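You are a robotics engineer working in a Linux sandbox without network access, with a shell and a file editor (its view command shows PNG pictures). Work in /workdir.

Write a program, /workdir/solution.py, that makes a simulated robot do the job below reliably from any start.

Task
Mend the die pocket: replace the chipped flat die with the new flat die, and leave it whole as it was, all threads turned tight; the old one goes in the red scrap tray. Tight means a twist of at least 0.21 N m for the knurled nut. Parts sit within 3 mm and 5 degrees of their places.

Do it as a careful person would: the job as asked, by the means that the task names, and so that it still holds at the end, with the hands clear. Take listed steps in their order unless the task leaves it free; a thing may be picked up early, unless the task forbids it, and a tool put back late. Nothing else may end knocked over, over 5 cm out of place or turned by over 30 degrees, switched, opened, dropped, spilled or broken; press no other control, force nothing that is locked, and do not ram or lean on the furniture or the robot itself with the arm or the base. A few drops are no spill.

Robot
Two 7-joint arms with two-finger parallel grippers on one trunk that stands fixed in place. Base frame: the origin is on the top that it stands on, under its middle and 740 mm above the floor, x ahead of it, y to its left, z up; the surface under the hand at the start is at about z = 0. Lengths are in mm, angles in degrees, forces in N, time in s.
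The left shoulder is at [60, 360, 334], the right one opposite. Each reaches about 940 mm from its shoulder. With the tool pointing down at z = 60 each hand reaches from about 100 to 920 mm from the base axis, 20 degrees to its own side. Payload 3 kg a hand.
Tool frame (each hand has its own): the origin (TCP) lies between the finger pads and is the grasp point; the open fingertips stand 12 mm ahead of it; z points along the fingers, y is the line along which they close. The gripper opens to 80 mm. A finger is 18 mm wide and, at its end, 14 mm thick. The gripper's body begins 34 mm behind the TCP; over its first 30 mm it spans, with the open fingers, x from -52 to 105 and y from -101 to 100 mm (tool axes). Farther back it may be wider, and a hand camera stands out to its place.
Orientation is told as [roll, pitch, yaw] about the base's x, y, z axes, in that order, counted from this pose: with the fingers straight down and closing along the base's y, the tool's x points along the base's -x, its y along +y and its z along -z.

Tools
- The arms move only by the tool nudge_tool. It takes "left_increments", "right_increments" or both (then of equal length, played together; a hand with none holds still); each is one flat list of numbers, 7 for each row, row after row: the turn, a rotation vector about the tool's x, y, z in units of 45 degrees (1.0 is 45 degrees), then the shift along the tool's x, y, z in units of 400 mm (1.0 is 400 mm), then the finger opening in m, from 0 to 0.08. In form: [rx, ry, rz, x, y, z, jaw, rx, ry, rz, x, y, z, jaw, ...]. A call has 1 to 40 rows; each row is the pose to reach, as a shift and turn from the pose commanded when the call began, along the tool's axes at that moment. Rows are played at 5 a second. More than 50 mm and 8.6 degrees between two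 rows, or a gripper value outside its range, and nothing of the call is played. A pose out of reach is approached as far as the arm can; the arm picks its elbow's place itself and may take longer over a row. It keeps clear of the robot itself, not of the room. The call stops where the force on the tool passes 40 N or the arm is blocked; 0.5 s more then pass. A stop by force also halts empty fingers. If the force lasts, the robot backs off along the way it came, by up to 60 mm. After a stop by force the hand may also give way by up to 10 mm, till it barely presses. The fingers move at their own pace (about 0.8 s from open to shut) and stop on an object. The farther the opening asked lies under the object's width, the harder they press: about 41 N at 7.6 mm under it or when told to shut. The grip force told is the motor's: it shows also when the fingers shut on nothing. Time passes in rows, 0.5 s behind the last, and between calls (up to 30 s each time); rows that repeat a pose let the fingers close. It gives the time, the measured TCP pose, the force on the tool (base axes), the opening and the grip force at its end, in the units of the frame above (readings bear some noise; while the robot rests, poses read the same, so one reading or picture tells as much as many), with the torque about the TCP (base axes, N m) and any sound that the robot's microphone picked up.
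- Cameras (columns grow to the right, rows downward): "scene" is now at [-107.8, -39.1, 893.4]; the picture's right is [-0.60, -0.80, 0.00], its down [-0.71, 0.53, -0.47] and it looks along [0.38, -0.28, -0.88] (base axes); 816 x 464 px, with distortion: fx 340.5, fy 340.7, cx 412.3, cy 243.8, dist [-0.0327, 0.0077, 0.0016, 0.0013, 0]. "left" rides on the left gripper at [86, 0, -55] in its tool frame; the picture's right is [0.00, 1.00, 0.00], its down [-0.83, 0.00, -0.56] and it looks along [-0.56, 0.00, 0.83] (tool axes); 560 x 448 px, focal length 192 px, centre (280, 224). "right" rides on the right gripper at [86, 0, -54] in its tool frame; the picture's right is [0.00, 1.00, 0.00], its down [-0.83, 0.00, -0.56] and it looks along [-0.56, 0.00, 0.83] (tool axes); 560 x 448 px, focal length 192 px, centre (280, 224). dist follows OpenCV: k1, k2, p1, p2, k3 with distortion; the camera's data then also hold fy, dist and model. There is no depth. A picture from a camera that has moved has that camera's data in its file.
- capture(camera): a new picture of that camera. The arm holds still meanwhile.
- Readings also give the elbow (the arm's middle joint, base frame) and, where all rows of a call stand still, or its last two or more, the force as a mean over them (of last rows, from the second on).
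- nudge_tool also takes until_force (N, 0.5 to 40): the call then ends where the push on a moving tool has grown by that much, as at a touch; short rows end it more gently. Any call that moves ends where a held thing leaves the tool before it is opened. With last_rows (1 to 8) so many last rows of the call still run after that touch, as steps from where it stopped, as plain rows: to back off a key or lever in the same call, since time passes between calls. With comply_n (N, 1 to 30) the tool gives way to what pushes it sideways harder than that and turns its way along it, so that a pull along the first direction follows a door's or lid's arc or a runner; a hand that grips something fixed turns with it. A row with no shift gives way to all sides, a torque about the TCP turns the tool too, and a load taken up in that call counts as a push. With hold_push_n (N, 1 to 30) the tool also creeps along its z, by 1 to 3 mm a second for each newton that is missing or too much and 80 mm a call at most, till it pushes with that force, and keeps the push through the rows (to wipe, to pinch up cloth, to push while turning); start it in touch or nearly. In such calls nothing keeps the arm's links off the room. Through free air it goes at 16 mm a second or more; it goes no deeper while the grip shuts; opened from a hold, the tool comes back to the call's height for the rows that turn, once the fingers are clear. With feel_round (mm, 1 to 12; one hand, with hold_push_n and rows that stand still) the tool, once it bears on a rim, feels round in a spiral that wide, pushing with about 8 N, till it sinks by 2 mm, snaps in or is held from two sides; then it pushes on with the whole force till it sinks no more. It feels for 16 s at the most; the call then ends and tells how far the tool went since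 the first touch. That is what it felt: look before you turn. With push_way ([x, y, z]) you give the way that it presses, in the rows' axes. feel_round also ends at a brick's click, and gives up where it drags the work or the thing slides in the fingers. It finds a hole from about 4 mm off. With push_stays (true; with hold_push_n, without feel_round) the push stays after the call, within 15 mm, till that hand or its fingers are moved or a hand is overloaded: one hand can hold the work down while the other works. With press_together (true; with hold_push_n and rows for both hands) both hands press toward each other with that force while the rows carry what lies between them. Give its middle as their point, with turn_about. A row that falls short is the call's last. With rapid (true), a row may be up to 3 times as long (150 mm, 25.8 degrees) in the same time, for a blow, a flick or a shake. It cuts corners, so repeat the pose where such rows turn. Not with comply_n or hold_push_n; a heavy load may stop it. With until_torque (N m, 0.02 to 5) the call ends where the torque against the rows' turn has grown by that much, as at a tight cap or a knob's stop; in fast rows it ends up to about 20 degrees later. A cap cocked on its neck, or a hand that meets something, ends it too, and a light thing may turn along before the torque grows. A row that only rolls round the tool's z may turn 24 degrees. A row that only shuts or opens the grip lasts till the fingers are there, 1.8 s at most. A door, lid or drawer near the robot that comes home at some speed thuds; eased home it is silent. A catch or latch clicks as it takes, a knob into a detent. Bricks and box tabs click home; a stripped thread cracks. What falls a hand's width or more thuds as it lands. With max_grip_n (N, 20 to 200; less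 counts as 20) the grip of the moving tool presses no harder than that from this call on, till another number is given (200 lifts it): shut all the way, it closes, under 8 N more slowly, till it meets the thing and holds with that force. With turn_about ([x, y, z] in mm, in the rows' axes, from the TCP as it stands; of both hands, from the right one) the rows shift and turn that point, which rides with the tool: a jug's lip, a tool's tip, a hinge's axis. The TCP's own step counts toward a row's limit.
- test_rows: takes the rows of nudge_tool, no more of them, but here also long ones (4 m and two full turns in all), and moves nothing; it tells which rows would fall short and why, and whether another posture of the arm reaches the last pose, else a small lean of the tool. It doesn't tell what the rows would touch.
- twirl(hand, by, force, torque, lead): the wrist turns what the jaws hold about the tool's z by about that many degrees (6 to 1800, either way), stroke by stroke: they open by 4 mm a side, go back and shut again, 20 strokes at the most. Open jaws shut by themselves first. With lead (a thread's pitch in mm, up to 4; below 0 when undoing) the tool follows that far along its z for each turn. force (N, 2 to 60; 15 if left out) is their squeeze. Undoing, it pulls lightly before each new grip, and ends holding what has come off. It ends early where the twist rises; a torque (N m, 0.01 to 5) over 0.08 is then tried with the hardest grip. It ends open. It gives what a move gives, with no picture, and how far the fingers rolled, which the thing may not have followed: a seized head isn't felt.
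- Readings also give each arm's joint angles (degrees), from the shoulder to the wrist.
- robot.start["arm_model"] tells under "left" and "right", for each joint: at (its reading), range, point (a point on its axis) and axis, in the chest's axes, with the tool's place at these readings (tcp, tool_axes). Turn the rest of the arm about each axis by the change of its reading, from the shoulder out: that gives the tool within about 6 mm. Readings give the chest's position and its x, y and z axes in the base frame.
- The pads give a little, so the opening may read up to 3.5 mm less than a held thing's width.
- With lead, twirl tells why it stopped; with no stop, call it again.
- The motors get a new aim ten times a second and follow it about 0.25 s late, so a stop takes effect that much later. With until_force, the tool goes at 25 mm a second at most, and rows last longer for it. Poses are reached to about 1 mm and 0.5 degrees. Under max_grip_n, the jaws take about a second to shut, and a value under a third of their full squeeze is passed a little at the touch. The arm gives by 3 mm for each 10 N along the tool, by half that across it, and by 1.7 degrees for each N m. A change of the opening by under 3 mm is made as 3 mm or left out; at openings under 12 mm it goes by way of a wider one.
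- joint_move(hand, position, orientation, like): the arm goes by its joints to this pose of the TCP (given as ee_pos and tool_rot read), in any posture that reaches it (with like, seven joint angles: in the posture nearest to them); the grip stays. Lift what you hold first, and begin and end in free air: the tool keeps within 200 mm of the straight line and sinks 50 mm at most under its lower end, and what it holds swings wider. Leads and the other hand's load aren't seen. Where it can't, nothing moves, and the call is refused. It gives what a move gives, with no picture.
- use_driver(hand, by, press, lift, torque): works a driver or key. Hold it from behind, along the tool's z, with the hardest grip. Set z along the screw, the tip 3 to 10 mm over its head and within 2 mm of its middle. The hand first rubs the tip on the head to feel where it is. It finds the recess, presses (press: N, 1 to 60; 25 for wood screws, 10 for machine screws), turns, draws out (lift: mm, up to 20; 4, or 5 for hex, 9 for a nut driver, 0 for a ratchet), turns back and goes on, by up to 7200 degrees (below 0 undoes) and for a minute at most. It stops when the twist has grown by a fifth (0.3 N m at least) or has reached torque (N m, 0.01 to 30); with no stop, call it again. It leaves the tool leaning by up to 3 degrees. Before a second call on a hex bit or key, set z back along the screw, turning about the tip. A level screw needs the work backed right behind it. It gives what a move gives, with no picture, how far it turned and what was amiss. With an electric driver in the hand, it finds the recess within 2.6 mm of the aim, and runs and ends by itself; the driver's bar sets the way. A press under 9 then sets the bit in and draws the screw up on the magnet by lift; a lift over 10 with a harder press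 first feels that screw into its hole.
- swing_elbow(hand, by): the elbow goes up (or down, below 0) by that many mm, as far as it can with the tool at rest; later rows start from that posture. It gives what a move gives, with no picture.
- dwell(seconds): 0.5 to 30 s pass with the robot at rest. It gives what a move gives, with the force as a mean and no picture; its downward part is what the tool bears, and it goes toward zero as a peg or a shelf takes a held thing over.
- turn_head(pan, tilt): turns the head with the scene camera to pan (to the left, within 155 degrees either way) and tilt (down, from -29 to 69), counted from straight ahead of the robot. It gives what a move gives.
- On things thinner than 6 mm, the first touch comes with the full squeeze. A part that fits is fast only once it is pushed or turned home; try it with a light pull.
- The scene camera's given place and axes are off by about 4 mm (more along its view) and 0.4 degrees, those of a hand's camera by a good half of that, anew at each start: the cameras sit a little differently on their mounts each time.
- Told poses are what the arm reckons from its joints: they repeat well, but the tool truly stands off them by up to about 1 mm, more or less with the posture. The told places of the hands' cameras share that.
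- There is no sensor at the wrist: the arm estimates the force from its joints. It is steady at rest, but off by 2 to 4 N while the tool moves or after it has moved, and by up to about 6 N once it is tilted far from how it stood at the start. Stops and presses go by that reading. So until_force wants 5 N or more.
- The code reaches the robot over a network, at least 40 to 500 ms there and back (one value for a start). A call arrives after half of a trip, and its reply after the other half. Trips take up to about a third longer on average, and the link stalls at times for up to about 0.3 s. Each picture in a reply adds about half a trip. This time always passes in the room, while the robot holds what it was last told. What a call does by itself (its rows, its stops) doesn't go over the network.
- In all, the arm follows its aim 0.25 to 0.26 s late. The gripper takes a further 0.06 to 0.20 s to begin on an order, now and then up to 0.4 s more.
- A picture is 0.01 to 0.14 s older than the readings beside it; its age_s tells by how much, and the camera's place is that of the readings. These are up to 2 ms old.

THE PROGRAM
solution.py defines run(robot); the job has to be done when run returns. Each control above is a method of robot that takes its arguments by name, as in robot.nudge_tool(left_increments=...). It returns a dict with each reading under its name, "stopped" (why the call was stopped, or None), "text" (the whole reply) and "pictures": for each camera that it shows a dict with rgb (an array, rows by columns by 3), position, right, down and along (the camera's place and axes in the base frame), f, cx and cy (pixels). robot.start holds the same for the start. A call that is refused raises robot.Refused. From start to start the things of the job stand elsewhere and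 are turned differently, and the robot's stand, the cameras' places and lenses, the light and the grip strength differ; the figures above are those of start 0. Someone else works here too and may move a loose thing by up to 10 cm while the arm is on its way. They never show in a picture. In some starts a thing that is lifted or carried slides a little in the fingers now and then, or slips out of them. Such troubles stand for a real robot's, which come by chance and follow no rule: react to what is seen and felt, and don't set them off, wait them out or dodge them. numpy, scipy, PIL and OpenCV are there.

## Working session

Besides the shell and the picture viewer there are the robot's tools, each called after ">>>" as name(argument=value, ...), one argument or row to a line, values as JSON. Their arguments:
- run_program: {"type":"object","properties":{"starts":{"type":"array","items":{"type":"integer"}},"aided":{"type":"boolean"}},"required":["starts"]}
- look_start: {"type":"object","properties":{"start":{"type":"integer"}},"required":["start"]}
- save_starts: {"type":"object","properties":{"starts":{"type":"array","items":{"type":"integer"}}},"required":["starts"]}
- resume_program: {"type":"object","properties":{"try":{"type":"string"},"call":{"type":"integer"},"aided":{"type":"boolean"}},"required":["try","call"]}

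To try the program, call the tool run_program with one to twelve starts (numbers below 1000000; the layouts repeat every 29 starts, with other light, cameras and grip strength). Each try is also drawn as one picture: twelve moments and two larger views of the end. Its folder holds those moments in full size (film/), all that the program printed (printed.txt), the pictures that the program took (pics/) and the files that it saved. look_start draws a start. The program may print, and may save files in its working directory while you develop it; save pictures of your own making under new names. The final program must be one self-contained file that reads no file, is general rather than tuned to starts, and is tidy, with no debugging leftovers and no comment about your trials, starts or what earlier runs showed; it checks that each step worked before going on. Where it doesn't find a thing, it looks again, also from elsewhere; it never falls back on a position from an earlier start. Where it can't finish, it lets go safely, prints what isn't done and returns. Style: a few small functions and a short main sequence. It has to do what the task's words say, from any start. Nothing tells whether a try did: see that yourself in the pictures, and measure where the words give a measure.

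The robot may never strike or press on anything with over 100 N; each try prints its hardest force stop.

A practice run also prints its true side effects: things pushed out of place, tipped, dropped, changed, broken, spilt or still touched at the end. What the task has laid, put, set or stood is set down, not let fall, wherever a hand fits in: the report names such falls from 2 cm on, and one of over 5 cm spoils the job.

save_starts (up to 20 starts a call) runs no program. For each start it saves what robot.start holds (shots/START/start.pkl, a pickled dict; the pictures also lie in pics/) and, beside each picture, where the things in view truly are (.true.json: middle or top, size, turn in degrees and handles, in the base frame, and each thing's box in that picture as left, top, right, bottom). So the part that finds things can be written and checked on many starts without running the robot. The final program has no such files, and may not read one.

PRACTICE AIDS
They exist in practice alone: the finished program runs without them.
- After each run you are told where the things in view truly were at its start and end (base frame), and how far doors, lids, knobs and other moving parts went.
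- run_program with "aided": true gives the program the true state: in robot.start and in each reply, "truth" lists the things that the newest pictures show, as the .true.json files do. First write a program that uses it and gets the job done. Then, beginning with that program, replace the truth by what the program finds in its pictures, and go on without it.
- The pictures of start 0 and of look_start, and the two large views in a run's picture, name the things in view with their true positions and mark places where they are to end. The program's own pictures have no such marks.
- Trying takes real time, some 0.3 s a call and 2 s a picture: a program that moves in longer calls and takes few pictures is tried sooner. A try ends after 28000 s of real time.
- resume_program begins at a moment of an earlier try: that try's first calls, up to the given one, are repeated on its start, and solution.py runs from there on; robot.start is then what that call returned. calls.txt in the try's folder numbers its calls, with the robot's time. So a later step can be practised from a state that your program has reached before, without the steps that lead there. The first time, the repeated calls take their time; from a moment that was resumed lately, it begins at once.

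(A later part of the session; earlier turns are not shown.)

```bash
cd /workdir; wc -l src/*.py; cat src/1_shapes.py src/2_vision.py
```

```text
  217 src/1_shapes.py
  213 src/2_vision.py
   67 src/3_bench.py
  182 src/4_arm.py
  484 src/5_job.py
 1163 total
"""Mend the die pocket: nuts and clamps off, chipped die to the tray, new die in, clamps and nuts on.

Lengths are in mm and angles in degrees. Poses are 4 x 4 matrices in the base frame. A hand's frame
is its tool frame turned half round about y, so that a hand pointing down has its z axis up.
"""
from collections import namedtuple
from contextlib import suppress
from functools import partial
from itertools import chain, product

import cv2
import numpy as np
from scipy.ndimage import grey_closing
from scipy.spatial.transform import Rotation


class Mishap(Exception):
    """A step did not work; it can be tried again after a fresh look."""


class GiveUp(Exception):
    """The job cannot be finished."""


# ---------------------------------------------------------------- geometry

def frame(x=0., y=0., z=0., yaw=0., pitch=0., roll=0.):
    pose = np.eye(4)
    pose[:3, :3] = Rotation.from_euler('ZYX', [yaw, pitch, roll], degrees=True).as_matrix()
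    pose[:3, 3] = x, y, z
    return pose


def nudged(pose, step, axes=np.eye(3)):
    """The pose(s) shifted by step[:3] and turned about their origin by step[3:], both along axes."""
    out = np.array(pose)
    out[..., :3, :3] = Rotation.from_rotvec(step[..., 3:] @ axes.T, degrees=True).as_matrix() @ out[..., :3, :3]
    out[..., :3, 3] += step[..., :3] @ axes.T
    return out


def raised(pose, height):
    return frame(z=height) @ pose


def placed(pose, points):
    return points @ np.swapaxes(pose[..., :3, :3], -1, -2) + pose[..., None, :3, 3]


def relative(origin, pose):
    return np.linalg.inv(origin) @ pose


def tilt(pose):
    return np.degrees(np.arccos(np.clip(pose[..., 2, 2], -1, 1)))


def yaw_of(pose):
    return np.degrees(np.arctan2(pose[1, 0], pose[0, 0]))


def wrap(angle):
    return (angle + 180) % 360 - 180


def grid(*axes):
    return np.array(list(product(*axes)), float)


# ---------------------------------------------------------------- the things of the job

WOOD, BLUE, RED, YELLOW, GREY, DARK = 1, 2, 4, 8, 16, 32
METAL = GREY | DARK
CORNERS = grid((-1, 1), (-1, 1), (-1, 1))
FLIPS = [frame(), frame(yaw=180), frame(roll=180), frame(pitch=180)]
RESTS = [frame(), frame(roll=90), frame(pitch=90)]
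QUARTERS = [frame(yaw=yaw) @ flip @ rest for rest in RESTS for flip in FLIPS for yaw in (0, 90)]
SPINS = [frame(yaw=yaw) for yaw in range(0, 360, 15)]

# A box or an upright cylinder. edges names the ones that show well: 'outline', 'top', 'level', 'all' or none.
Solid = namedtuple('Solid', 'centre size colours edges round', defaults=('', False))
Box = namedtuple('Box', 'pose half colours', defaults=(0,))
Mark = namedtuple('Mark', 'picture line')       # at two pixels to the mm, with the width of its dark lines

POCKET = [Solid((0, 0, 0), (148.4, 90.6, 16), BLUE, 'outline')] + [
    solid for side in (-1, 1) for solid in (
        Solid((33.2 * side, 24.1, 25), (28.2, 39.8, 34), METAL, 'top'),     # post
        Solid((53.4 * side, -10, 15.4), (11, 28, 14.8), METAL, 'top'),      # end stop
        Solid((33.1 * side, -21.5, 11.5), (23, 5.8, 7), METAL, 'top'),      # front lip
        Solid((33.1 * side, 16, 55), (8, 8, 26), METAL),                    # stud
        Solid((33.1 * side, 34, 47), (6, 6, 10), METAL))]                   # pin
TRAY = [Solid((0, 0, 0), (161, 100, 26), RED, 'outline')]                   # as its rounded rim makes it look
TRAY_WALLS = [Solid((0, 0, -11), (160, 100, 4), RED)] + [
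    solid for side in (-1, 1) for solid in (Solid((77 * side, 0, 2), (6, 100, 30), RED),
                                            Solid((0, 47 * side, 2), (160, 6, 30), RED))]
OLD_DIE = [Solid((0, 0, 0), (90, 20, 34), METAL | RED, 'all')]
NEW_DIE = [Solid((0, 0, 0), (90, 20, 34), METAL, 'all')]
CLAMP = [Solid((0, 0, 0), (50.4, 26.4, 12), YELLOW, 'level'),
         Solid((-1, 0, 0), (8.3, 8.3, 12), METAL, 'all', True),             # hole for the stud
         Solid((17, 0, 0), (6.5, 6.5, 12), METAL, 'all', True)]             # hole for the pin
NUT = [Solid((0, 0, 0), (27.8, 27.8, 10), DARK, 'outline', True),
       Solid((0, 0, -8), (15, 15, 6), DARK, '', True),                      # collar
       Solid((0, 0, -3), (8.5, 8.5, 16), METAL, 'all', True)]               # bore

STAND = [Solid((0, 0, 225), (80, 80, 450), METAL)] + [                      # the robot's mast and its arms' feet
    Solid((x, 360 * side, size[2] / 2), size, METAL) for side in (-1, 1)
    for x, size in ((60, (140, 90, 300)), (20, (190, 130, 300)), (-10, (165, 186, 15)))]

DIE_SEAT = frame(0, -6.8, 25)
CLAMP_SEATS = [frame(33.1 * side, 17.1, 48, yaw=90) for side in (-1, 1)]
NUT_SEATS = [frame(33.1 * side, 16.1, 65) for side in (-1, 1)]
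THREAD, PITCH, TIGHT = 7.5, 1.25, 0.21      # a nut's travel and lead in mm, its least twist in N m
WHOLE = POCKET + [solids[0]._replace(centre=seat[:3, 3], size=abs(seat[:3, :3]) @ solids[0].size)
                  for solids, seats in ((OLD_DIE, [DIE_SEAT]), (CLAMP, CLAMP_SEATS), (NUT, NUT_SEATS)) for seat in seats]


def edge_points(solid):
    """Rows of [point, normal of one face, normal of the other] along a solid's edges."""
    half, axes = np.divide(solid.size, 2), np.eye(3)
    if solid.round:
        turns = np.linspace(0, 2 * np.pi, int(1.6 * solid.size[0]), endpoint=False)
        rows = [(half * (out + cap), out, cap) for cap in (axes[2], -axes[2])
                for out in np.c_[np.cos(turns), np.sin(turns), 0 * turns]]
    else:
        rows = [(half * (a * axes[k - 1] + b * axes[k - 2]) + along * axes[k], a * axes[k - 1], b * axes[k - 2])
                for k, a, b in product(range(3), (-1, 1), (-1, 1))
                for along in np.linspace(3 - half[k], half[k] - 3, int(half[k] / 1.3))]
    return [(point + solid.centre, a, b) for point, a, b in rows
            if {'top': a[2] + b[2] > 0, 'level': a[2] + b[2] != 0}.get(solid.edges, True)]


class Thing:
    """A rigid thing. Its first solid is its body; twins are the turns that leave it as it was."""

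    def __init__(self, name, solids, twins=FLIPS[:1], loose=True, walls=None, mark=None):
        self.name, self.solids, self.walls, self.twins = name, solids, walls or solids, np.array(twins)
        self.half, self.colours, self.round = np.divide(solids[0].size, 2), solids[0].colours, solids[0].round
        self.loose = loose          # whether it is handled, and so may come to lie any way up
        self.mark = mark            # what its top face shows, which tells its ends apart
        self.seat = None            # its place on the pocket
        self.fell = False           # whether it came to where it is by a fall
        self.trail = []             # where it has been set down
        self.host = self.offset = None
        rows = [(row, k, solid.edges != 'outline') for k, solid in enumerate(solids) if solid.edges
                for row in edge_points(solid)]
        self.edges, self.owners, self.creases = map(np.array, zip(*rows))

    @property
    def pose(self):
        if self.host is None:
            return self.offset
        return None if self.host.pose is None else self.host.pose @ self.offset

    def place(self, pose, host=None):
        """Note where it is, and which hand or thing it moves with."""
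        self.host, self.offset = host, pose if host is None else relative(host.pose, pose)

    def is_at(self, pose, distance, angle):
        misses = relative(pose, self.pose @ self.twins)
        angles = tilt(misses) if self.round else np.degrees(Rotation.from_matrix(misses[:, :3, :3]).magnitude())
        return np.linalg.norm(misses[0, :3, 3]) < distance and angles.min() < angle

    def depth(self, pose):
        """How far it reaches below its middle."""
        up = pose[..., 2, :3]
        spread = np.stack([np.hypot(up[..., 0], up[..., 1]), 0 * up[..., 1], up[..., 2]], -1) if self.round else up
        return np.max([abs(spread) @ solid.size / 2 - up @ solid.centre for solid in self.solids], axis=0)

    def upward(self, pose):
        """The direction, in its own frame, that will point up once it is let go like this on the table."""
        up = pose[2, :3]
        sides = np.array([(*up[:2], 0), (0, 0, up[2])]) if self.round else np.diag(up)
        side = sides[(np.linalg.norm(sides, axis=1) / self.half[-len(sides):]).argmax()]
        return side / np.linalg.norm(side)

    def tip(self, pose):
        """By what angle it will tip once it is let go like this."""
        return np.degrees(np.arccos(min(self.upward(pose) @ pose[2, :3], 1)))

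    def turns_left(self, pose):
        """How often it must be turned over in the hand to get it from there the right way up."""
        up = self.upward(pose)
        return 0 if (self.twins[:, 2, :3] @ up).max() > .9 else 1 if up[0] else 2

    def rested(self, pose):
        axis = np.cross(pose[:3, :3] @ self.upward(pose), (0, 0, 1))
        pose = nudged(pose, np.r_[0, 0, 0, axis / (np.linalg.norm(axis) + 1e-9) * self.tip(pose)])
        return raised(pose, self.depth(pose) - pose[2, 3])


def boxes(pose, solids):
    return [Box(pose @ frame(*solid.centre), np.divide(solid.size, 2), solid.colours) for solid in solids]


def hand_boxes(jaw):
    """The finger pads, their links and, last, the gripper's body, in the hand's frame."""
    return [box for side in (-1, 1) for box in (
        Box(frame(0, side * (jaw / 2 + 7.5), -1), np.array((9, 7, 11))),
        Box(frame(0, side * (jaw / 2 + 20), 25, roll=-30 * side), np.array((8, 7, 17))))
    ] + [Box(frame(-26.5, 0, 74), np.array((78.5, 100, 40)))]


def clearance(poses, carried, fixed):
    """For each pose of a frame that carries boxes, how far at least they stay from the fixed ones."""
    a, b = np.array([box.half for box in carried]), np.array([box.half for box in fixed])[:, None, None]
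    between = (np.linalg.inv([box.pose for box in fixed])[:, None, None] @ np.reshape(poses, (-1, 1, 4, 4))
               @ np.array([box.pose for box in carried]))
    turn, shift = between[..., :3, :3], between[..., :3, 3]
    along_fixed = abs(shift) - b - (abs(turn) * a[:, None]).sum(-1)
    along_carried = abs((turn * shift[..., None]).sum(-2)) - a - (abs(turn) * b[..., None]).sum(-2)
    return np.maximum(along_fixed, along_carried).max(-1).min((0, 2))


def clamp_mark():
    x, y = np.meshgrid(np.arange(-23, 23.1, .5), np.arange(-8, 8.1, .5))
    return Mark(np.float32((np.hypot(x + 1, y) > 4.5) & (np.hypot(x - 17, y) > 3.7)), 6)

# ---------------------------------------------------------------- seeing

def classify(rgb):
    """Each pixel's colour class, white-balanced on the wooden table."""
    image = cv2.GaussianBlur(np.float32(rgb), (0, 0), .7) + 4
    tint, wood_tint = np.log(image[..., ::2] / image[..., 1:2]), np.array([.21, -.33])
    off = np.linalg.norm(tint - wood_tint, axis=2)
    wood = np.median(image[off <= max(.17, off.min())], axis=0)
    red, blue = np.moveaxis(tint - np.log(wood[::2] / wood[1]) + wood_tint, 2, 0)
    tests = [blue - red > .22, (red > .45) & (blue > -.4), blue < -.62, red - blue > .3, image[..., 1] > .62 * wood[1]]
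    return np.uint8(np.select(tests, [BLUE, RED, YELLOW, WOOD, GREY], DARK))


def read(image, pixels):
    """The image's values at sub-pixel places; zero outside it."""
    places = np.float32(pixels).reshape(-1, pixels.shape[-2], 2)
    return cv2.remap(image, places, None, cv2.INTER_LINEAR).reshape(pixels.shape[:-1] + image.shape[2:])


def told_pose(picture):
    pose = frame(*picture['position'])
    pose[:3, :3] = Rotation.from_matrix(np.c_[picture['right'], picture['down'], picture['along']]).as_matrix()
    return pose


class View:
    """A picture and the place it was taken from."""

    def __init__(self, picture, pose, hand=None, jaw=None):
        rgb, self.pose = picture['rgb'], pose
        self.focal, self.centre = picture['f'], np.array([picture['cx'], picture['cy']]) - .5
        if 'dist' in picture:
            lens = np.array([[self.focal, 0, self.centre[0]], [0, self.focal, self.centre[1]], [0, 0, 1]])
            rgb = cv2.undistort(rgb, lens, np.array(picture['dist'], float))
        self.tones = cv2.GaussianBlur(16 * np.sqrt(np.float32(rgb) + 10), (0, 0), .7)
        self.colours = classify(rgb)
        self.open = np.ones(rgb.shape[:2], np.uint8)
        if hand is not None:        # the gripper's body and fingers hide a part of the picture
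            self.open[-58:] = 0
            for box in hand_boxes(jaw)[:-1]:
                self.open[self.shadow(placed(hand @ box.pose, CORNERS * box.half), 2)] = 0

    def project(self, points, mount=np.eye(4)):
        seen = placed(np.linalg.inv(self.pose @ mount), points)
        return np.clip(seen[..., :2] / np.maximum(seen[..., 2:], 1) * self.focal + self.centre, -5000, 5000)

    def unproject(self, pixels, heights):
        rays = np.c_[(pixels - self.centre) / self.focal, np.ones(len(pixels))] @ self.pose[:3, :3].T
        return self.pose[:3, 3] + rays * ((heights - self.pose[2, 3]) / np.minimum(rays[:, 2], -.01))[:, None]

    def shadow(self, points, margin=0):
        """The pixels that the hull of these points covers."""
        mask, hull = np.zeros_like(self.open), cv2.convexHull(np.int32(self.project(points).round()))
        cv2.fillConvexPoly(mask, hull, 1)
        if margin:
            cv2.polylines(mask, [hull], True, 1, 2 * margin)
        return mask > 0

    def expected(self, solids):
        """For each pixel, the colours that these boxes may give it."""
        colours = np.zeros_like(self.open)
        for pose, half, colour in solids:
            colours[self.shadow(placed(pose, CORNERS * half), 2)] |= colour
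        return colours

    def face(self, pose, thing, shape):
        """The middle of the thing's top face at two pixels to the mm, or None if it is turned away."""
        eye = relative(pose, self.pose)[:3, 3]
        if eye[2] - thing.half[2] < .25 * np.linalg.norm(eye):
            return None
        y, x = (np.indices(shape) - (np.array(shape)[:, None, None] - 1) / 2) / 2
        return read(self.tones, self.project(placed(pose, np.dstack([x, y, 0 * x + thing.half[2] + .8]))))[..., 1].copy()


def blocked(points, eye, solids):
    """For each box and point, whether the box stands between the point and the eye."""
    back = np.linalg.inv([pose for pose, _, _ in solids])
    half = np.array([half for _, half, _ in solids])[:, None] - .2
    start = placed(back, points)
    ray = placed(back, eye[None]) - start + 1e-9
    a, b = (-half - start) / ray, (half - start) / ray
    return np.minimum(a, b).max(axis=2).clip(0) < np.maximum(a, b).min(axis=2).clip(None, 1)


def match_edges(view, thing, pose, others, mount, reach):
    """The thing's visible edge points, each with its normal in the picture and the nearest real edge."""
    points, eye = placed(pose, thing.edges[:, 0]), (view.pose @ mount)[:3, 3]
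    faces = thing.edges[:, 1:] @ pose[:3, :3].T
    facing = np.einsum('nfk,nk->nf', faces, eye - points) > 0
    hidden = blocked(points, eye, boxes(pose, thing.solids) + others)
    hidden[thing.owners, np.arange(len(points))] = False
    pixels = view.project(points, mount)
    seen = facing.any(1) & (thing.creases | ~facing.all(1)) & ~hidden.any(0) & (read(view.open, pixels) > 0)
    along = view.project(points + .1 * np.cross(faces[:, 0], faces[:, 1]), mount) - pixels
    normals = along[:, ::-1] * (1, -1) / (np.linalg.norm(along, axis=1, keepdims=True) + 1e-9)
    steps = np.arange(-reach - .75, reach + .8, .25)
    profile = read(view.tones, pixels[:, None] + steps[:, None] * normals[:, None])
    slope, steps = np.linalg.norm(profile[:, 4:] - profile[:, :-4], axis=2), steps[3:-3]
    peaks = (slope[:, 1:-1] >= slope[:, :-2]) & (slope[:, 1:-1] > slope[:, 2:])
    strength = slope[:, 1:-1] * peaks * np.exp(-.5 * (steps / reach) ** 2)
    found = pixels + steps[strength.argmax(1), None] * normals
    weight = np.clip(strength.max(1) / 25, 0, 1) * (strength.max(1) > 6)
    return thing.edges[seen, 0], normals[seen], found[seen], weight[seen]


Fit = namedtuple('Fit', 'quality pose mount')


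def refine(thing, views, others, guess, give, axes=np.eye(3), mount_give=(0,) * 6):
    """Fit the thing's edges to the pictures. give says how far the guess may be off along and about axes."""
    give, state = np.r_[give, mount_give], np.zeros(12)

    def unpack(state):
        return nudged(guess, (state * give)[:6], axes), nudged(np.eye(4), (state * give)[6:])

    def misses(state):
        pose, mount = unpack(state)
        return np.concatenate([((view.project(placed(pose, points), mount) - found) * normals).sum(1)
                               for view, (points, normals, found, _) in zip(views, matches)])

    for reach in (20, 14, 10, 7, 5, 4, 3, 2, 1.5)[0 if give[0] > 5 else 3:]:
        matches = [match_edges(view, thing, unpack(state)[0], others, unpack(state)[1], reach) for view in views]
        strength = np.concatenate([match[3] for match in matches])
        if len(strength) < 15:
            return Fit(0, guess, np.eye(4))
        miss = misses(state)
        slopes = np.array([misses(state + .01 * step) - miss for step in np.eye(12)]).T / .01
        for _ in range(4):
            weight = 80 * len(views) / len(miss) * strength / (1 + (3 * miss / reach) ** 2)
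            step = np.linalg.solve(slopes.T * weight @ slopes + np.eye(12), slopes.T * weight @ miss + state)
            state, miss = state - step, miss - slopes @ step
    pose, mount = unpack(state)
    return Fit(np.mean((strength > 0) & (abs(miss) < 1)) * colour_match(thing, views, others, pose), pose, mount)


def colour_match(thing, views, others, pose):
    """The share of the thing's outline that has its colours; a half counts in full, as metal mirrors."""
    right = total = 0
    for view in views:
        area = view.shadow(placed(pose, CORNERS * thing.half * .85)) & (view.open > 0)
        own = view.colours & thing.colours > 0
        right += np.sum(area & own)
        total += np.sum(area & (own | (view.colours & view.expected(others) & (METAL | YELLOW) == 0)))
    return min(1, 2 * right / max(total, 1))


FACE_POINTS = np.array([[np.roll([1, (2 * n + 1) / 34 - 1, (2 * (21 * n % 34) + 1) / 34 - 1], k)
                         for n in range(34)] for k in range(3)])


def covered(view, image, poses, half):
    """For each pose and each of the three faces that a box shows, the image summed over it, in square mm."""
    eye = placed(np.linalg.inv(poses), view.pose[None, :3, 3])[:, 0]
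    areas = abs(eye) / np.linalg.norm(eye, axis=1, keepdims=True) * 4 * half.prod() / half
    points = (FACE_POINTS * (half * np.sign(eye))[:, None, None]).reshape(len(poses), -1, 3)
    return read(image, view.project(placed(poses, points))).reshape(len(poses), 3, 34, -1).mean(2) * areas[..., None]


def bulky(mask, radius):
    """The parts of the mask that are wide enough for a disc of this radius."""
    core = cv2.distanceTransform(np.uint8(mask), cv2.DIST_L2, 3) > radius
    return cv2.distanceTransform(np.uint8(~core), cv2.DIST_L2, 3) < 1.2 * radius


def search(thing, views, others, on_table, lying):
    """Three poses, the best first, that cover patches of the thing's colours which no other thing accounts for.

    The thing is taken to be lying on the table, or else to lean anyhow.
    """
    random, inner, outer, seeds, taken = np.random.default_rng(0), [], [], [], []
    for view in views:
        odd = (view.colours & (view.expected(others) | WOOD) == 0) & (view.open > 0)
        own = odd & (view.colours & thing.colours > 0)
        bare = ~own & (view.colours & (WOOD | BLUE | RED) > 0) & (view.open > 0)
        own &= ~bulky(odd, 1.5 * thing.half[1:].sum() * view.focal / view.pose[2, 3])
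        inner.append(np.float32(np.dstack([1. * own + odd - .1 * bare, -.9 * bare])))
        outer.append(np.float32(odd))
        chance = own.ravel() + 1e-9
        picks = random.choice(len(chance), 4000 // len(views), p=chance / chance.sum())
        poses = nudged(np.array(RESTS)[random.integers(3 if thing.loose else 1, size=len(picks))],
                       np.outer(random.uniform(0, 360, len(picks)), (0, 0, 0, 0, 0, 1)))
        heights = thing.depth(poses) + (0 if lying else random.uniform(0, 70, len(picks)))
        poses[:, :3, 3] = view.unproject(np.c_[picks % own.shape[1], picks // own.shape[1]], heights)
        seeds.append(poses)
    for _ in range(3):
        poses, give = np.vstack(seeds), np.array((1, 1, 0, 0, 0, 2) if lying else (1, 1, 1, 2, 2, 2))
        for spread in (7, 6, 5, 4, 3, 2, 1.5, 1, .7, .5):
            within = sum(covered(view, image, poses, thing.half) for view, image in zip(views, inner))
            around = sum(covered(view, image, poses, thing.half + 9) for view, image in zip(views, outer))
            scores = (within[..., 0] + within[..., 1] * poses[:, 2, :3] ** 2 - around[..., 0]).sum(1)   # sides mirror
            middles = poses[:, :3, 3]
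            barred = [np.linalg.norm(middles - place, axis=1) < 2 * thing.half[0] for place in taken]
            scores[np.any([middles[:, 2] < thing.depth(poses) - 2, ~on_table(middles), *barred], axis=0)] = -np.inf
            best = poses[np.argsort(-scores)[:40]]
            poses = np.vstack([best, nudged(np.repeat(best, 25, 0), random.normal(size=(1000, 6)) * give * spread)])
        taken.append(best[0, :3, 3])
        yield best[0]


def dark_lines(picture, line):
    dark = cv2.morphologyEx(picture, cv2.MORPH_BLACKHAT, np.ones((4 * line + 1,) * 2, np.uint8))
    return dark - cv2.GaussianBlur(dark, (0, 0), line)


def shows_mark(thing, views, pose):
    """1 if the thing's mark is seen where this pose puts it, -1 if it is missing there, 0 if that cannot be seen."""
    if thing.mark is None:
        return 0
    faces = [view.face(pose @ twin, thing, np.add(thing.mark.picture.shape, (8, 16)))
             for view in views for twin in thing.twins]
    matches = [cv2.matchTemplate(dark_lines(face, thing.mark.line), dark_lines(*thing.mark), cv2.TM_CCOEFF_NORMED).max()
               for face in faces if face is not None]
    return np.sign(max(matches, default=.6) - .6)
```

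```bash
cd /workdir; cat src/3_bench.py src/4_arm.py
```

```text
class Bench:
    """The table and what is known of the things on it."""

    def __init__(self):
        self.pocket = Thing('die pocket', POCKET, loose=False)
        self.tray = Thing('scrap tray', TRAY, FLIPS[:2], loose=False, walls=TRAY_WALLS)
        self.old_die, self.new_die = Thing('chipped die', OLD_DIE, FLIPS), Thing('new die', NEW_DIE)
        self.clamps = [Thing('clamp', CLAMP, FLIPS[::2], mark=clamp_mark()) for _ in CLAMP_SEATS]
        self.nuts = [Thing('nut', NUT, SPINS) for _ in NUT_SEATS]
        riders = [self.old_die, *self.clamps, *self.nuts]
        for rider, seat in zip(riders, [DIE_SEAT, *CLAMP_SEATS, *NUT_SEATS]):
            rider.host, rider.offset, rider.seat = self.pocket, seat, seat
        self.new_die.seat = DIE_SEAT
        self.things = [self.pocket, self.tray, self.new_die, *riders]
        self.stand = boxes(frame(), STAND)
        self.fixtures = [Box(frame(z=-50), np.array((2000, 2000, 50)))] + [     # higher up, the arms keep clear unaided
            Box(frame(*centre[:2]), np.array((size[0] / 2, size[1] / 2, min(size[2], 25)))) for centre, size, *_ in STAND]
        self.lanes, self.ends = np.arange(-450, 451, 30), np.full(31, 700)
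        self.spots = np.zeros((0, 3))

    def measure(self, view):
        """Take from an overview where the bare table ends, and where there is room to set things down."""
        wood = np.uint8(view.colours == WOOD)
        points = grid(np.arange(400, 711, 10), self.lanes, [0])
        bare = read(cv2.erode(wood, np.ones((9, 9))), view.project(points))
        self.ends = grey_closing((bare * points[:, 0]).reshape(-1, len(self.lanes)).max(0, initial=400), 7) + 10
        self.fixtures += [Box(frame(end, lane, 0, pitch=26) @ frame(100, 0, 150), np.array((100, 25, 150)))
                          for end, lane in zip(self.ends, self.lanes)]      # the leaflet leans back from there
        points = grid(np.arange(130, 500, 30), np.arange(-300, 301, 30), [0])
        self.spots = points[read(cv2.blur(np.float32(wood), (33, 33)), view.project(points)) > .97]

    def on_table(self, points):
        x, y = points[:, 0], points[:, 1]
        return (x > -80) & (abs(y) < 650) & (x < np.interp(y, self.lanes, self.ends))

    def around(self, *left_out):
        """The boxes of all things whose place is known, but for these."""
        return [box for thing in self.things if thing not in left_out and thing.pose is not None
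                for box in boxes(thing.pose, thing.walls)]

    def obstacles(self, *left_out):
        return self.fixtures + self.around(*left_out)

    def guesses(self, thing, views, lying):
        riders = [rider for rider in self.things if rider.host is thing]
        return search(thing, views, self.around(thing, *riders), self.on_table, lying)

    def fit(self, thing, views, guesses, give, favour=0, **freedom):
        """The best fit from these guesses, with some favour for the first; the thing's mark tells its ends apart."""
        host, offset, fits = thing.host, thing.offset, []
        for guess in guesses:
            thing.place(guess)
            fits.append(refine(thing, views, self.stand + self.around(thing), guess, give, **freedom))
        thing.host, thing.offset = host, offset
        return max(fits, key=lambda fit: fit.quality + .15 * shows_mark(thing, views, fit.pose) + favour * (fit is fits[0]))

    def host_at(self, pose):
        """The pocket or the tray, if the pose lies over it."""
        return next((host for host in (self.pocket, self.tray)
                     if (abs(relative(host.pose, pose)[:2, 3]) < host.half[:2]).all()), None)

    def settle(self, thing, pose):
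        """Note a thing's pose. What lies flat on the table is levelled; what rests on another thing moves with it."""
        host = self.host_at(pose) if thing.loose else None
        flat = thing.tip(pose) < 5 and pose[2, 3] - thing.depth(pose) < 2.5
        thing.place(thing.rested(pose) if flat and not host else pose, host)

# ---------------------------------------------------------------- moving

TOOL = np.array((-1, 1, -1))        # turns a vector of a hand's frame into its tool frame
HUB = np.array((290, 0))            # open air that both hands reach at any turn of the wrist
CAMERA = frame(-85.7, 0, 54.8, 90, 0, 145.8)    # on the hand, give or take its mount
HOVER = 42                          # height from which a part is approached


class Arm:
    """One arm with its gripper and its camera."""

    def __init__(self, robot, side, bench):
        self.robot, self.side, self.bench, self.sign = robot, side, bench, 1 if side == 'left' else -1
        self.base = np.array(robot.start['arm_model'][side]['point'][0][:2])
        self.camera, self.mount_give = CAMERA, (2, 2, 4, .3, .3, .3)
        self.load, self.load_gap = None, 0
        self.due = None             # where the load is first looked for if it slips out
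        self.snags = []             # poses at which the hand was held up
        self.note(robot.start)
        self.jaw = min(self.gap, 80)

    def note(self, reply):
        self.pose = frame(*reply[self.side + '_ee_pos'], *reply[self.side + '_tool_rot'][::-1])
        self.gap = reply[self.side + '_finger_gap']

    def look(self):
        picture = self.robot.capture(camera=self.side)['pictures'][self.side]
        return View(picture, self.pose @ self.camera, self.pose, self.gap)

    def polar(self, poses):
        """Reach and bearing from the arm's base, height, the wrist's turn from mid-range, pitch and roll."""
        x, y = (poses[..., :2, 3] - self.base).T
        yaw, pitch, roll = Rotation.from_matrix(poses[..., :3, :3]).as_euler('ZYX', degrees=True).T
        bearing = np.degrees(np.arctan2(y, x))
        return np.array([np.hypot(x, y), bearing, poses[..., 2, 3], wrap(yaw - bearing + 45 * self.sign), pitch, roll]).T

    def pose_at(self, reach, bearing, z, wrist, pitch=0, roll=0):
        place = self.base + reach * np.array([np.cos(np.radians(bearing)), np.sin(np.radians(bearing))])
        return frame(*place, z, wrist + bearing - 45 * self.sign, pitch, roll)

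    def upright(self, place, z, wrist):
        return self.pose_at(*self.polar(frame(*place, z))[:3], wrist)

    def between(self, start, end, shift=40, turn=7):
        """Steps from one pose to another that swing about the base and never wind the wrist past its stop."""
        start, end = self.polar(start), self.polar(end)
        change = end - start
        length = np.linalg.norm([change[0], np.radians(change[1]) * max(start[0], end[0]), change[2]])
        angle = abs(change[1] + change[3]) + np.hypot(*change[4:])
        count = int(max(length / shift, angle / turn)) + 1
        return [self.pose_at(*(start + change * (k + 1) / count)) for k in range(count)]

    def along(self, route, shift, turn):
        return [pose for start, end in zip([self.pose, *route], route) for pose in self.between(start, end, shift, turn)]

    def pole_gap(self, poses, place):
        """How far the gripper's body, a bar crossed by the camera's bracket, is from an upright pole."""
        pole = np.c_[np.tile(place, (len(poses), 1)), poses[:, 2, 3] + 60]
        x, y, _ = placed(np.linalg.inv(poses), pole[:, None])[:, 0].T
        return np.min([np.hypot((abs(x - middle) - a).clip(0), (abs(y) - b).clip(0))
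                       for middle, a, b in ((0, 28, 100), (-26, 78, 28))], axis=0)

    def strain(self, poses):
        """How awkward each pose is: far, near, twisted or close to the robot. From 100 on it is hopeless."""
        poses = np.reshape(poses, (-1, 4, 4))
        reach, _, _, wrist, _, _ = self.polar(poses @ frame(z=100)).T
        room = np.minimum(self.pole_gap(poses, self.base * (1, -1)) - 93, self.pole_gap(poses, (0, 0)) - 30)
        excess = np.array([(340 - reach) / 75, (reach - 700) / 100, (abs(wrist) - 110) / 52, (60 - room) / 65])
        snags = sum(np.abs(relative(snag, poses) - np.eye(4))[:, :3].dot((60, 60, 60, 1)).max(1) < 40 for snag in self.snags)
        return 100 * (excess.clip(0) ** 2).max(0) + 35 * snags

    def room(self, poses, jaw, *left_out):
        """For each pose, how far the hand stays from the table and the things on it."""
        return clearance(poses, hand_boxes(jaw), self.bench.obstacles(self.load, *left_out))

    def rows(self, poses):
        steps = relative(self.pose, np.array(poses))
        turns = Rotation.from_matrix(steps[:, :3, :3]).as_rotvec(degrees=True)
        for before, turn in zip(turns, turns[1:]):      # keep counting past half a turn
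            axis = turn / (np.linalg.norm(turn) + 1e-9)
            turn += 360 * axis * np.round((before - turn) @ axis / 360)
        rows = np.c_[turns * TOOL / 45, steps[:, :3, 3] * TOOL / 400, np.full(len(poses), self.jaw / 1000)]
        return {self.side + '_increments': rows.ravel().tolist()}

    def route(self, goal, *further):
        """Poses that lead up, over everything and down to the goal, or None if the arm cannot follow them."""
        start, end = self.polar(self.pose), self.polar(goal)
        carried = hand_boxes(self.jaw) + (boxes(self.load.offset, self.load.solids[:1]) if self.load else [])
        for level, via_hub in product((125, 180, 240), (False, True)):
            level = max(level, end[2], start[2] - 2)
            hub = [[*self.polar(frame(*HUB, level))[:3], *pose[3:]] for pose in (start, end)] if via_hub else []
            route = [self.pose_at(*pose) for pose in ([*start[:2], level, *start[3:]], *hub, [*end[:2], level, *end[3:]])]
            if clearance(self.along(route, 30, 15)[len(self.between(self.pose, route[0], 30, 15)) - 1:], carried,
                         self.bench.obstacles(self.load)).min() > 8:
                route.append(goal)
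                if self.follows(self.along([*route, *further], 250, 60)):
                    return route
                if via_hub:
                    break
        return None

    def follows(self, poses):
        try:
            return 'every row is in reach' in self.robot.test_rows(**self.rows(poses))['text']
        except self.robot.Refused:
            return False

    def play(self, poses, **options):
        """Run through the poses. Tells whether a touch that the options ask for ended the run."""
        try:
            reply = self.robot.nudge_tool(**self.rows(poses), **options)
        except self.robot.Refused as refusal:
            raise Mishap(refusal) from refusal
        self.note(reply)
        stop = reply['stopped'] or ''
        if self.load and (self.gap < self.load_gap - 5 or 'left the tool' in stop):
            part, self.load = self.load, None
            part.place(self.due)
            part.fell = True
            raise Mishap(f'the {part.name} slipped out of the fingers')
        if 'asked' in stop or 'feel_round' in options:
            return True
        if stop or self.miss(poses[-1]) > 7:
            raise self.snag(stop or 'the hand does not get there')
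        return False

    def miss(self, pose):
        """How far the hand is from the pose, in mm or half degrees."""
        miss = relative(pose, self.pose)
        return max(*abs(miss[:3, 3]), 2 * np.degrees(Rotation.from_matrix(miss[:3, :3]).magnitude()))

    def snag(self, reason):
        self.snags.append(self.pose)
        return Mishap(reason)

    def move(self, goal, slack=0, **options):
        if self.miss(goal) < slack:
            return False
        while len(poses := self.between(self.pose, goal)) > 30:
            self.play(poses[:25])
        return self.play(poses, **options)

    def descend(self, goal):
        if self.move(goal, 2, until_force=10):
            raise self.snag('the hand met something on its way down')

    def lower(self, goal):
        """Go down to 3 mm under the goal, slowly at the end, or until the load bears."""
        self.play(self.between(self.pose, raised(goal, 4)) + [raised(goal, z) for z in range(3, -4, -1)], until_force=6)

    def roll(self, jaw, angle):
        """Set the jaws, then turn the hand anticlockwise about its own axis."""
        self.jaw, turns = jaw, np.linspace(0, angle, int(abs(angle) / 23) + 2)
        self.play([self.pose @ frame(yaw=turn) for turn in turns])

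    def twist(self, angle, torque):
        """Turn what is between the jaws clockwise by the angle at most. Tells whether the twist rose to the torque."""
        reply = self.robot.twirl(hand=self.side, by=angle, force=40, torque=torque, lead=PITCH)
        self.note(reply)
        return 'rose to the torque' in (reply['stopped'] or '')

    def press(self, poses, force, **options):
        """Run through the poses while pressing straight down."""
        self.play(poses, hold_push_n=force, push_way=(-self.pose[2, :3] * TOOL).tolist(), **options)

    def travel(self, goal):
        route = self.route(goal)
        if route is None:
            raise Mishap('the hand finds no way there')
        for pose in route[:-1]:
            self.move(pose, 3)
        self.descend(goal)

    def set_jaw(self, jaw):
        self.jaw = min(jaw, 80)
        self.play([self.pose] * 2)

    def park(self):
        """Swing out to the side, clear of the table and of the other arm."""
        self.travel(self.pose_at(480, 90 * self.sign, 400, 45 * self.sign))
```

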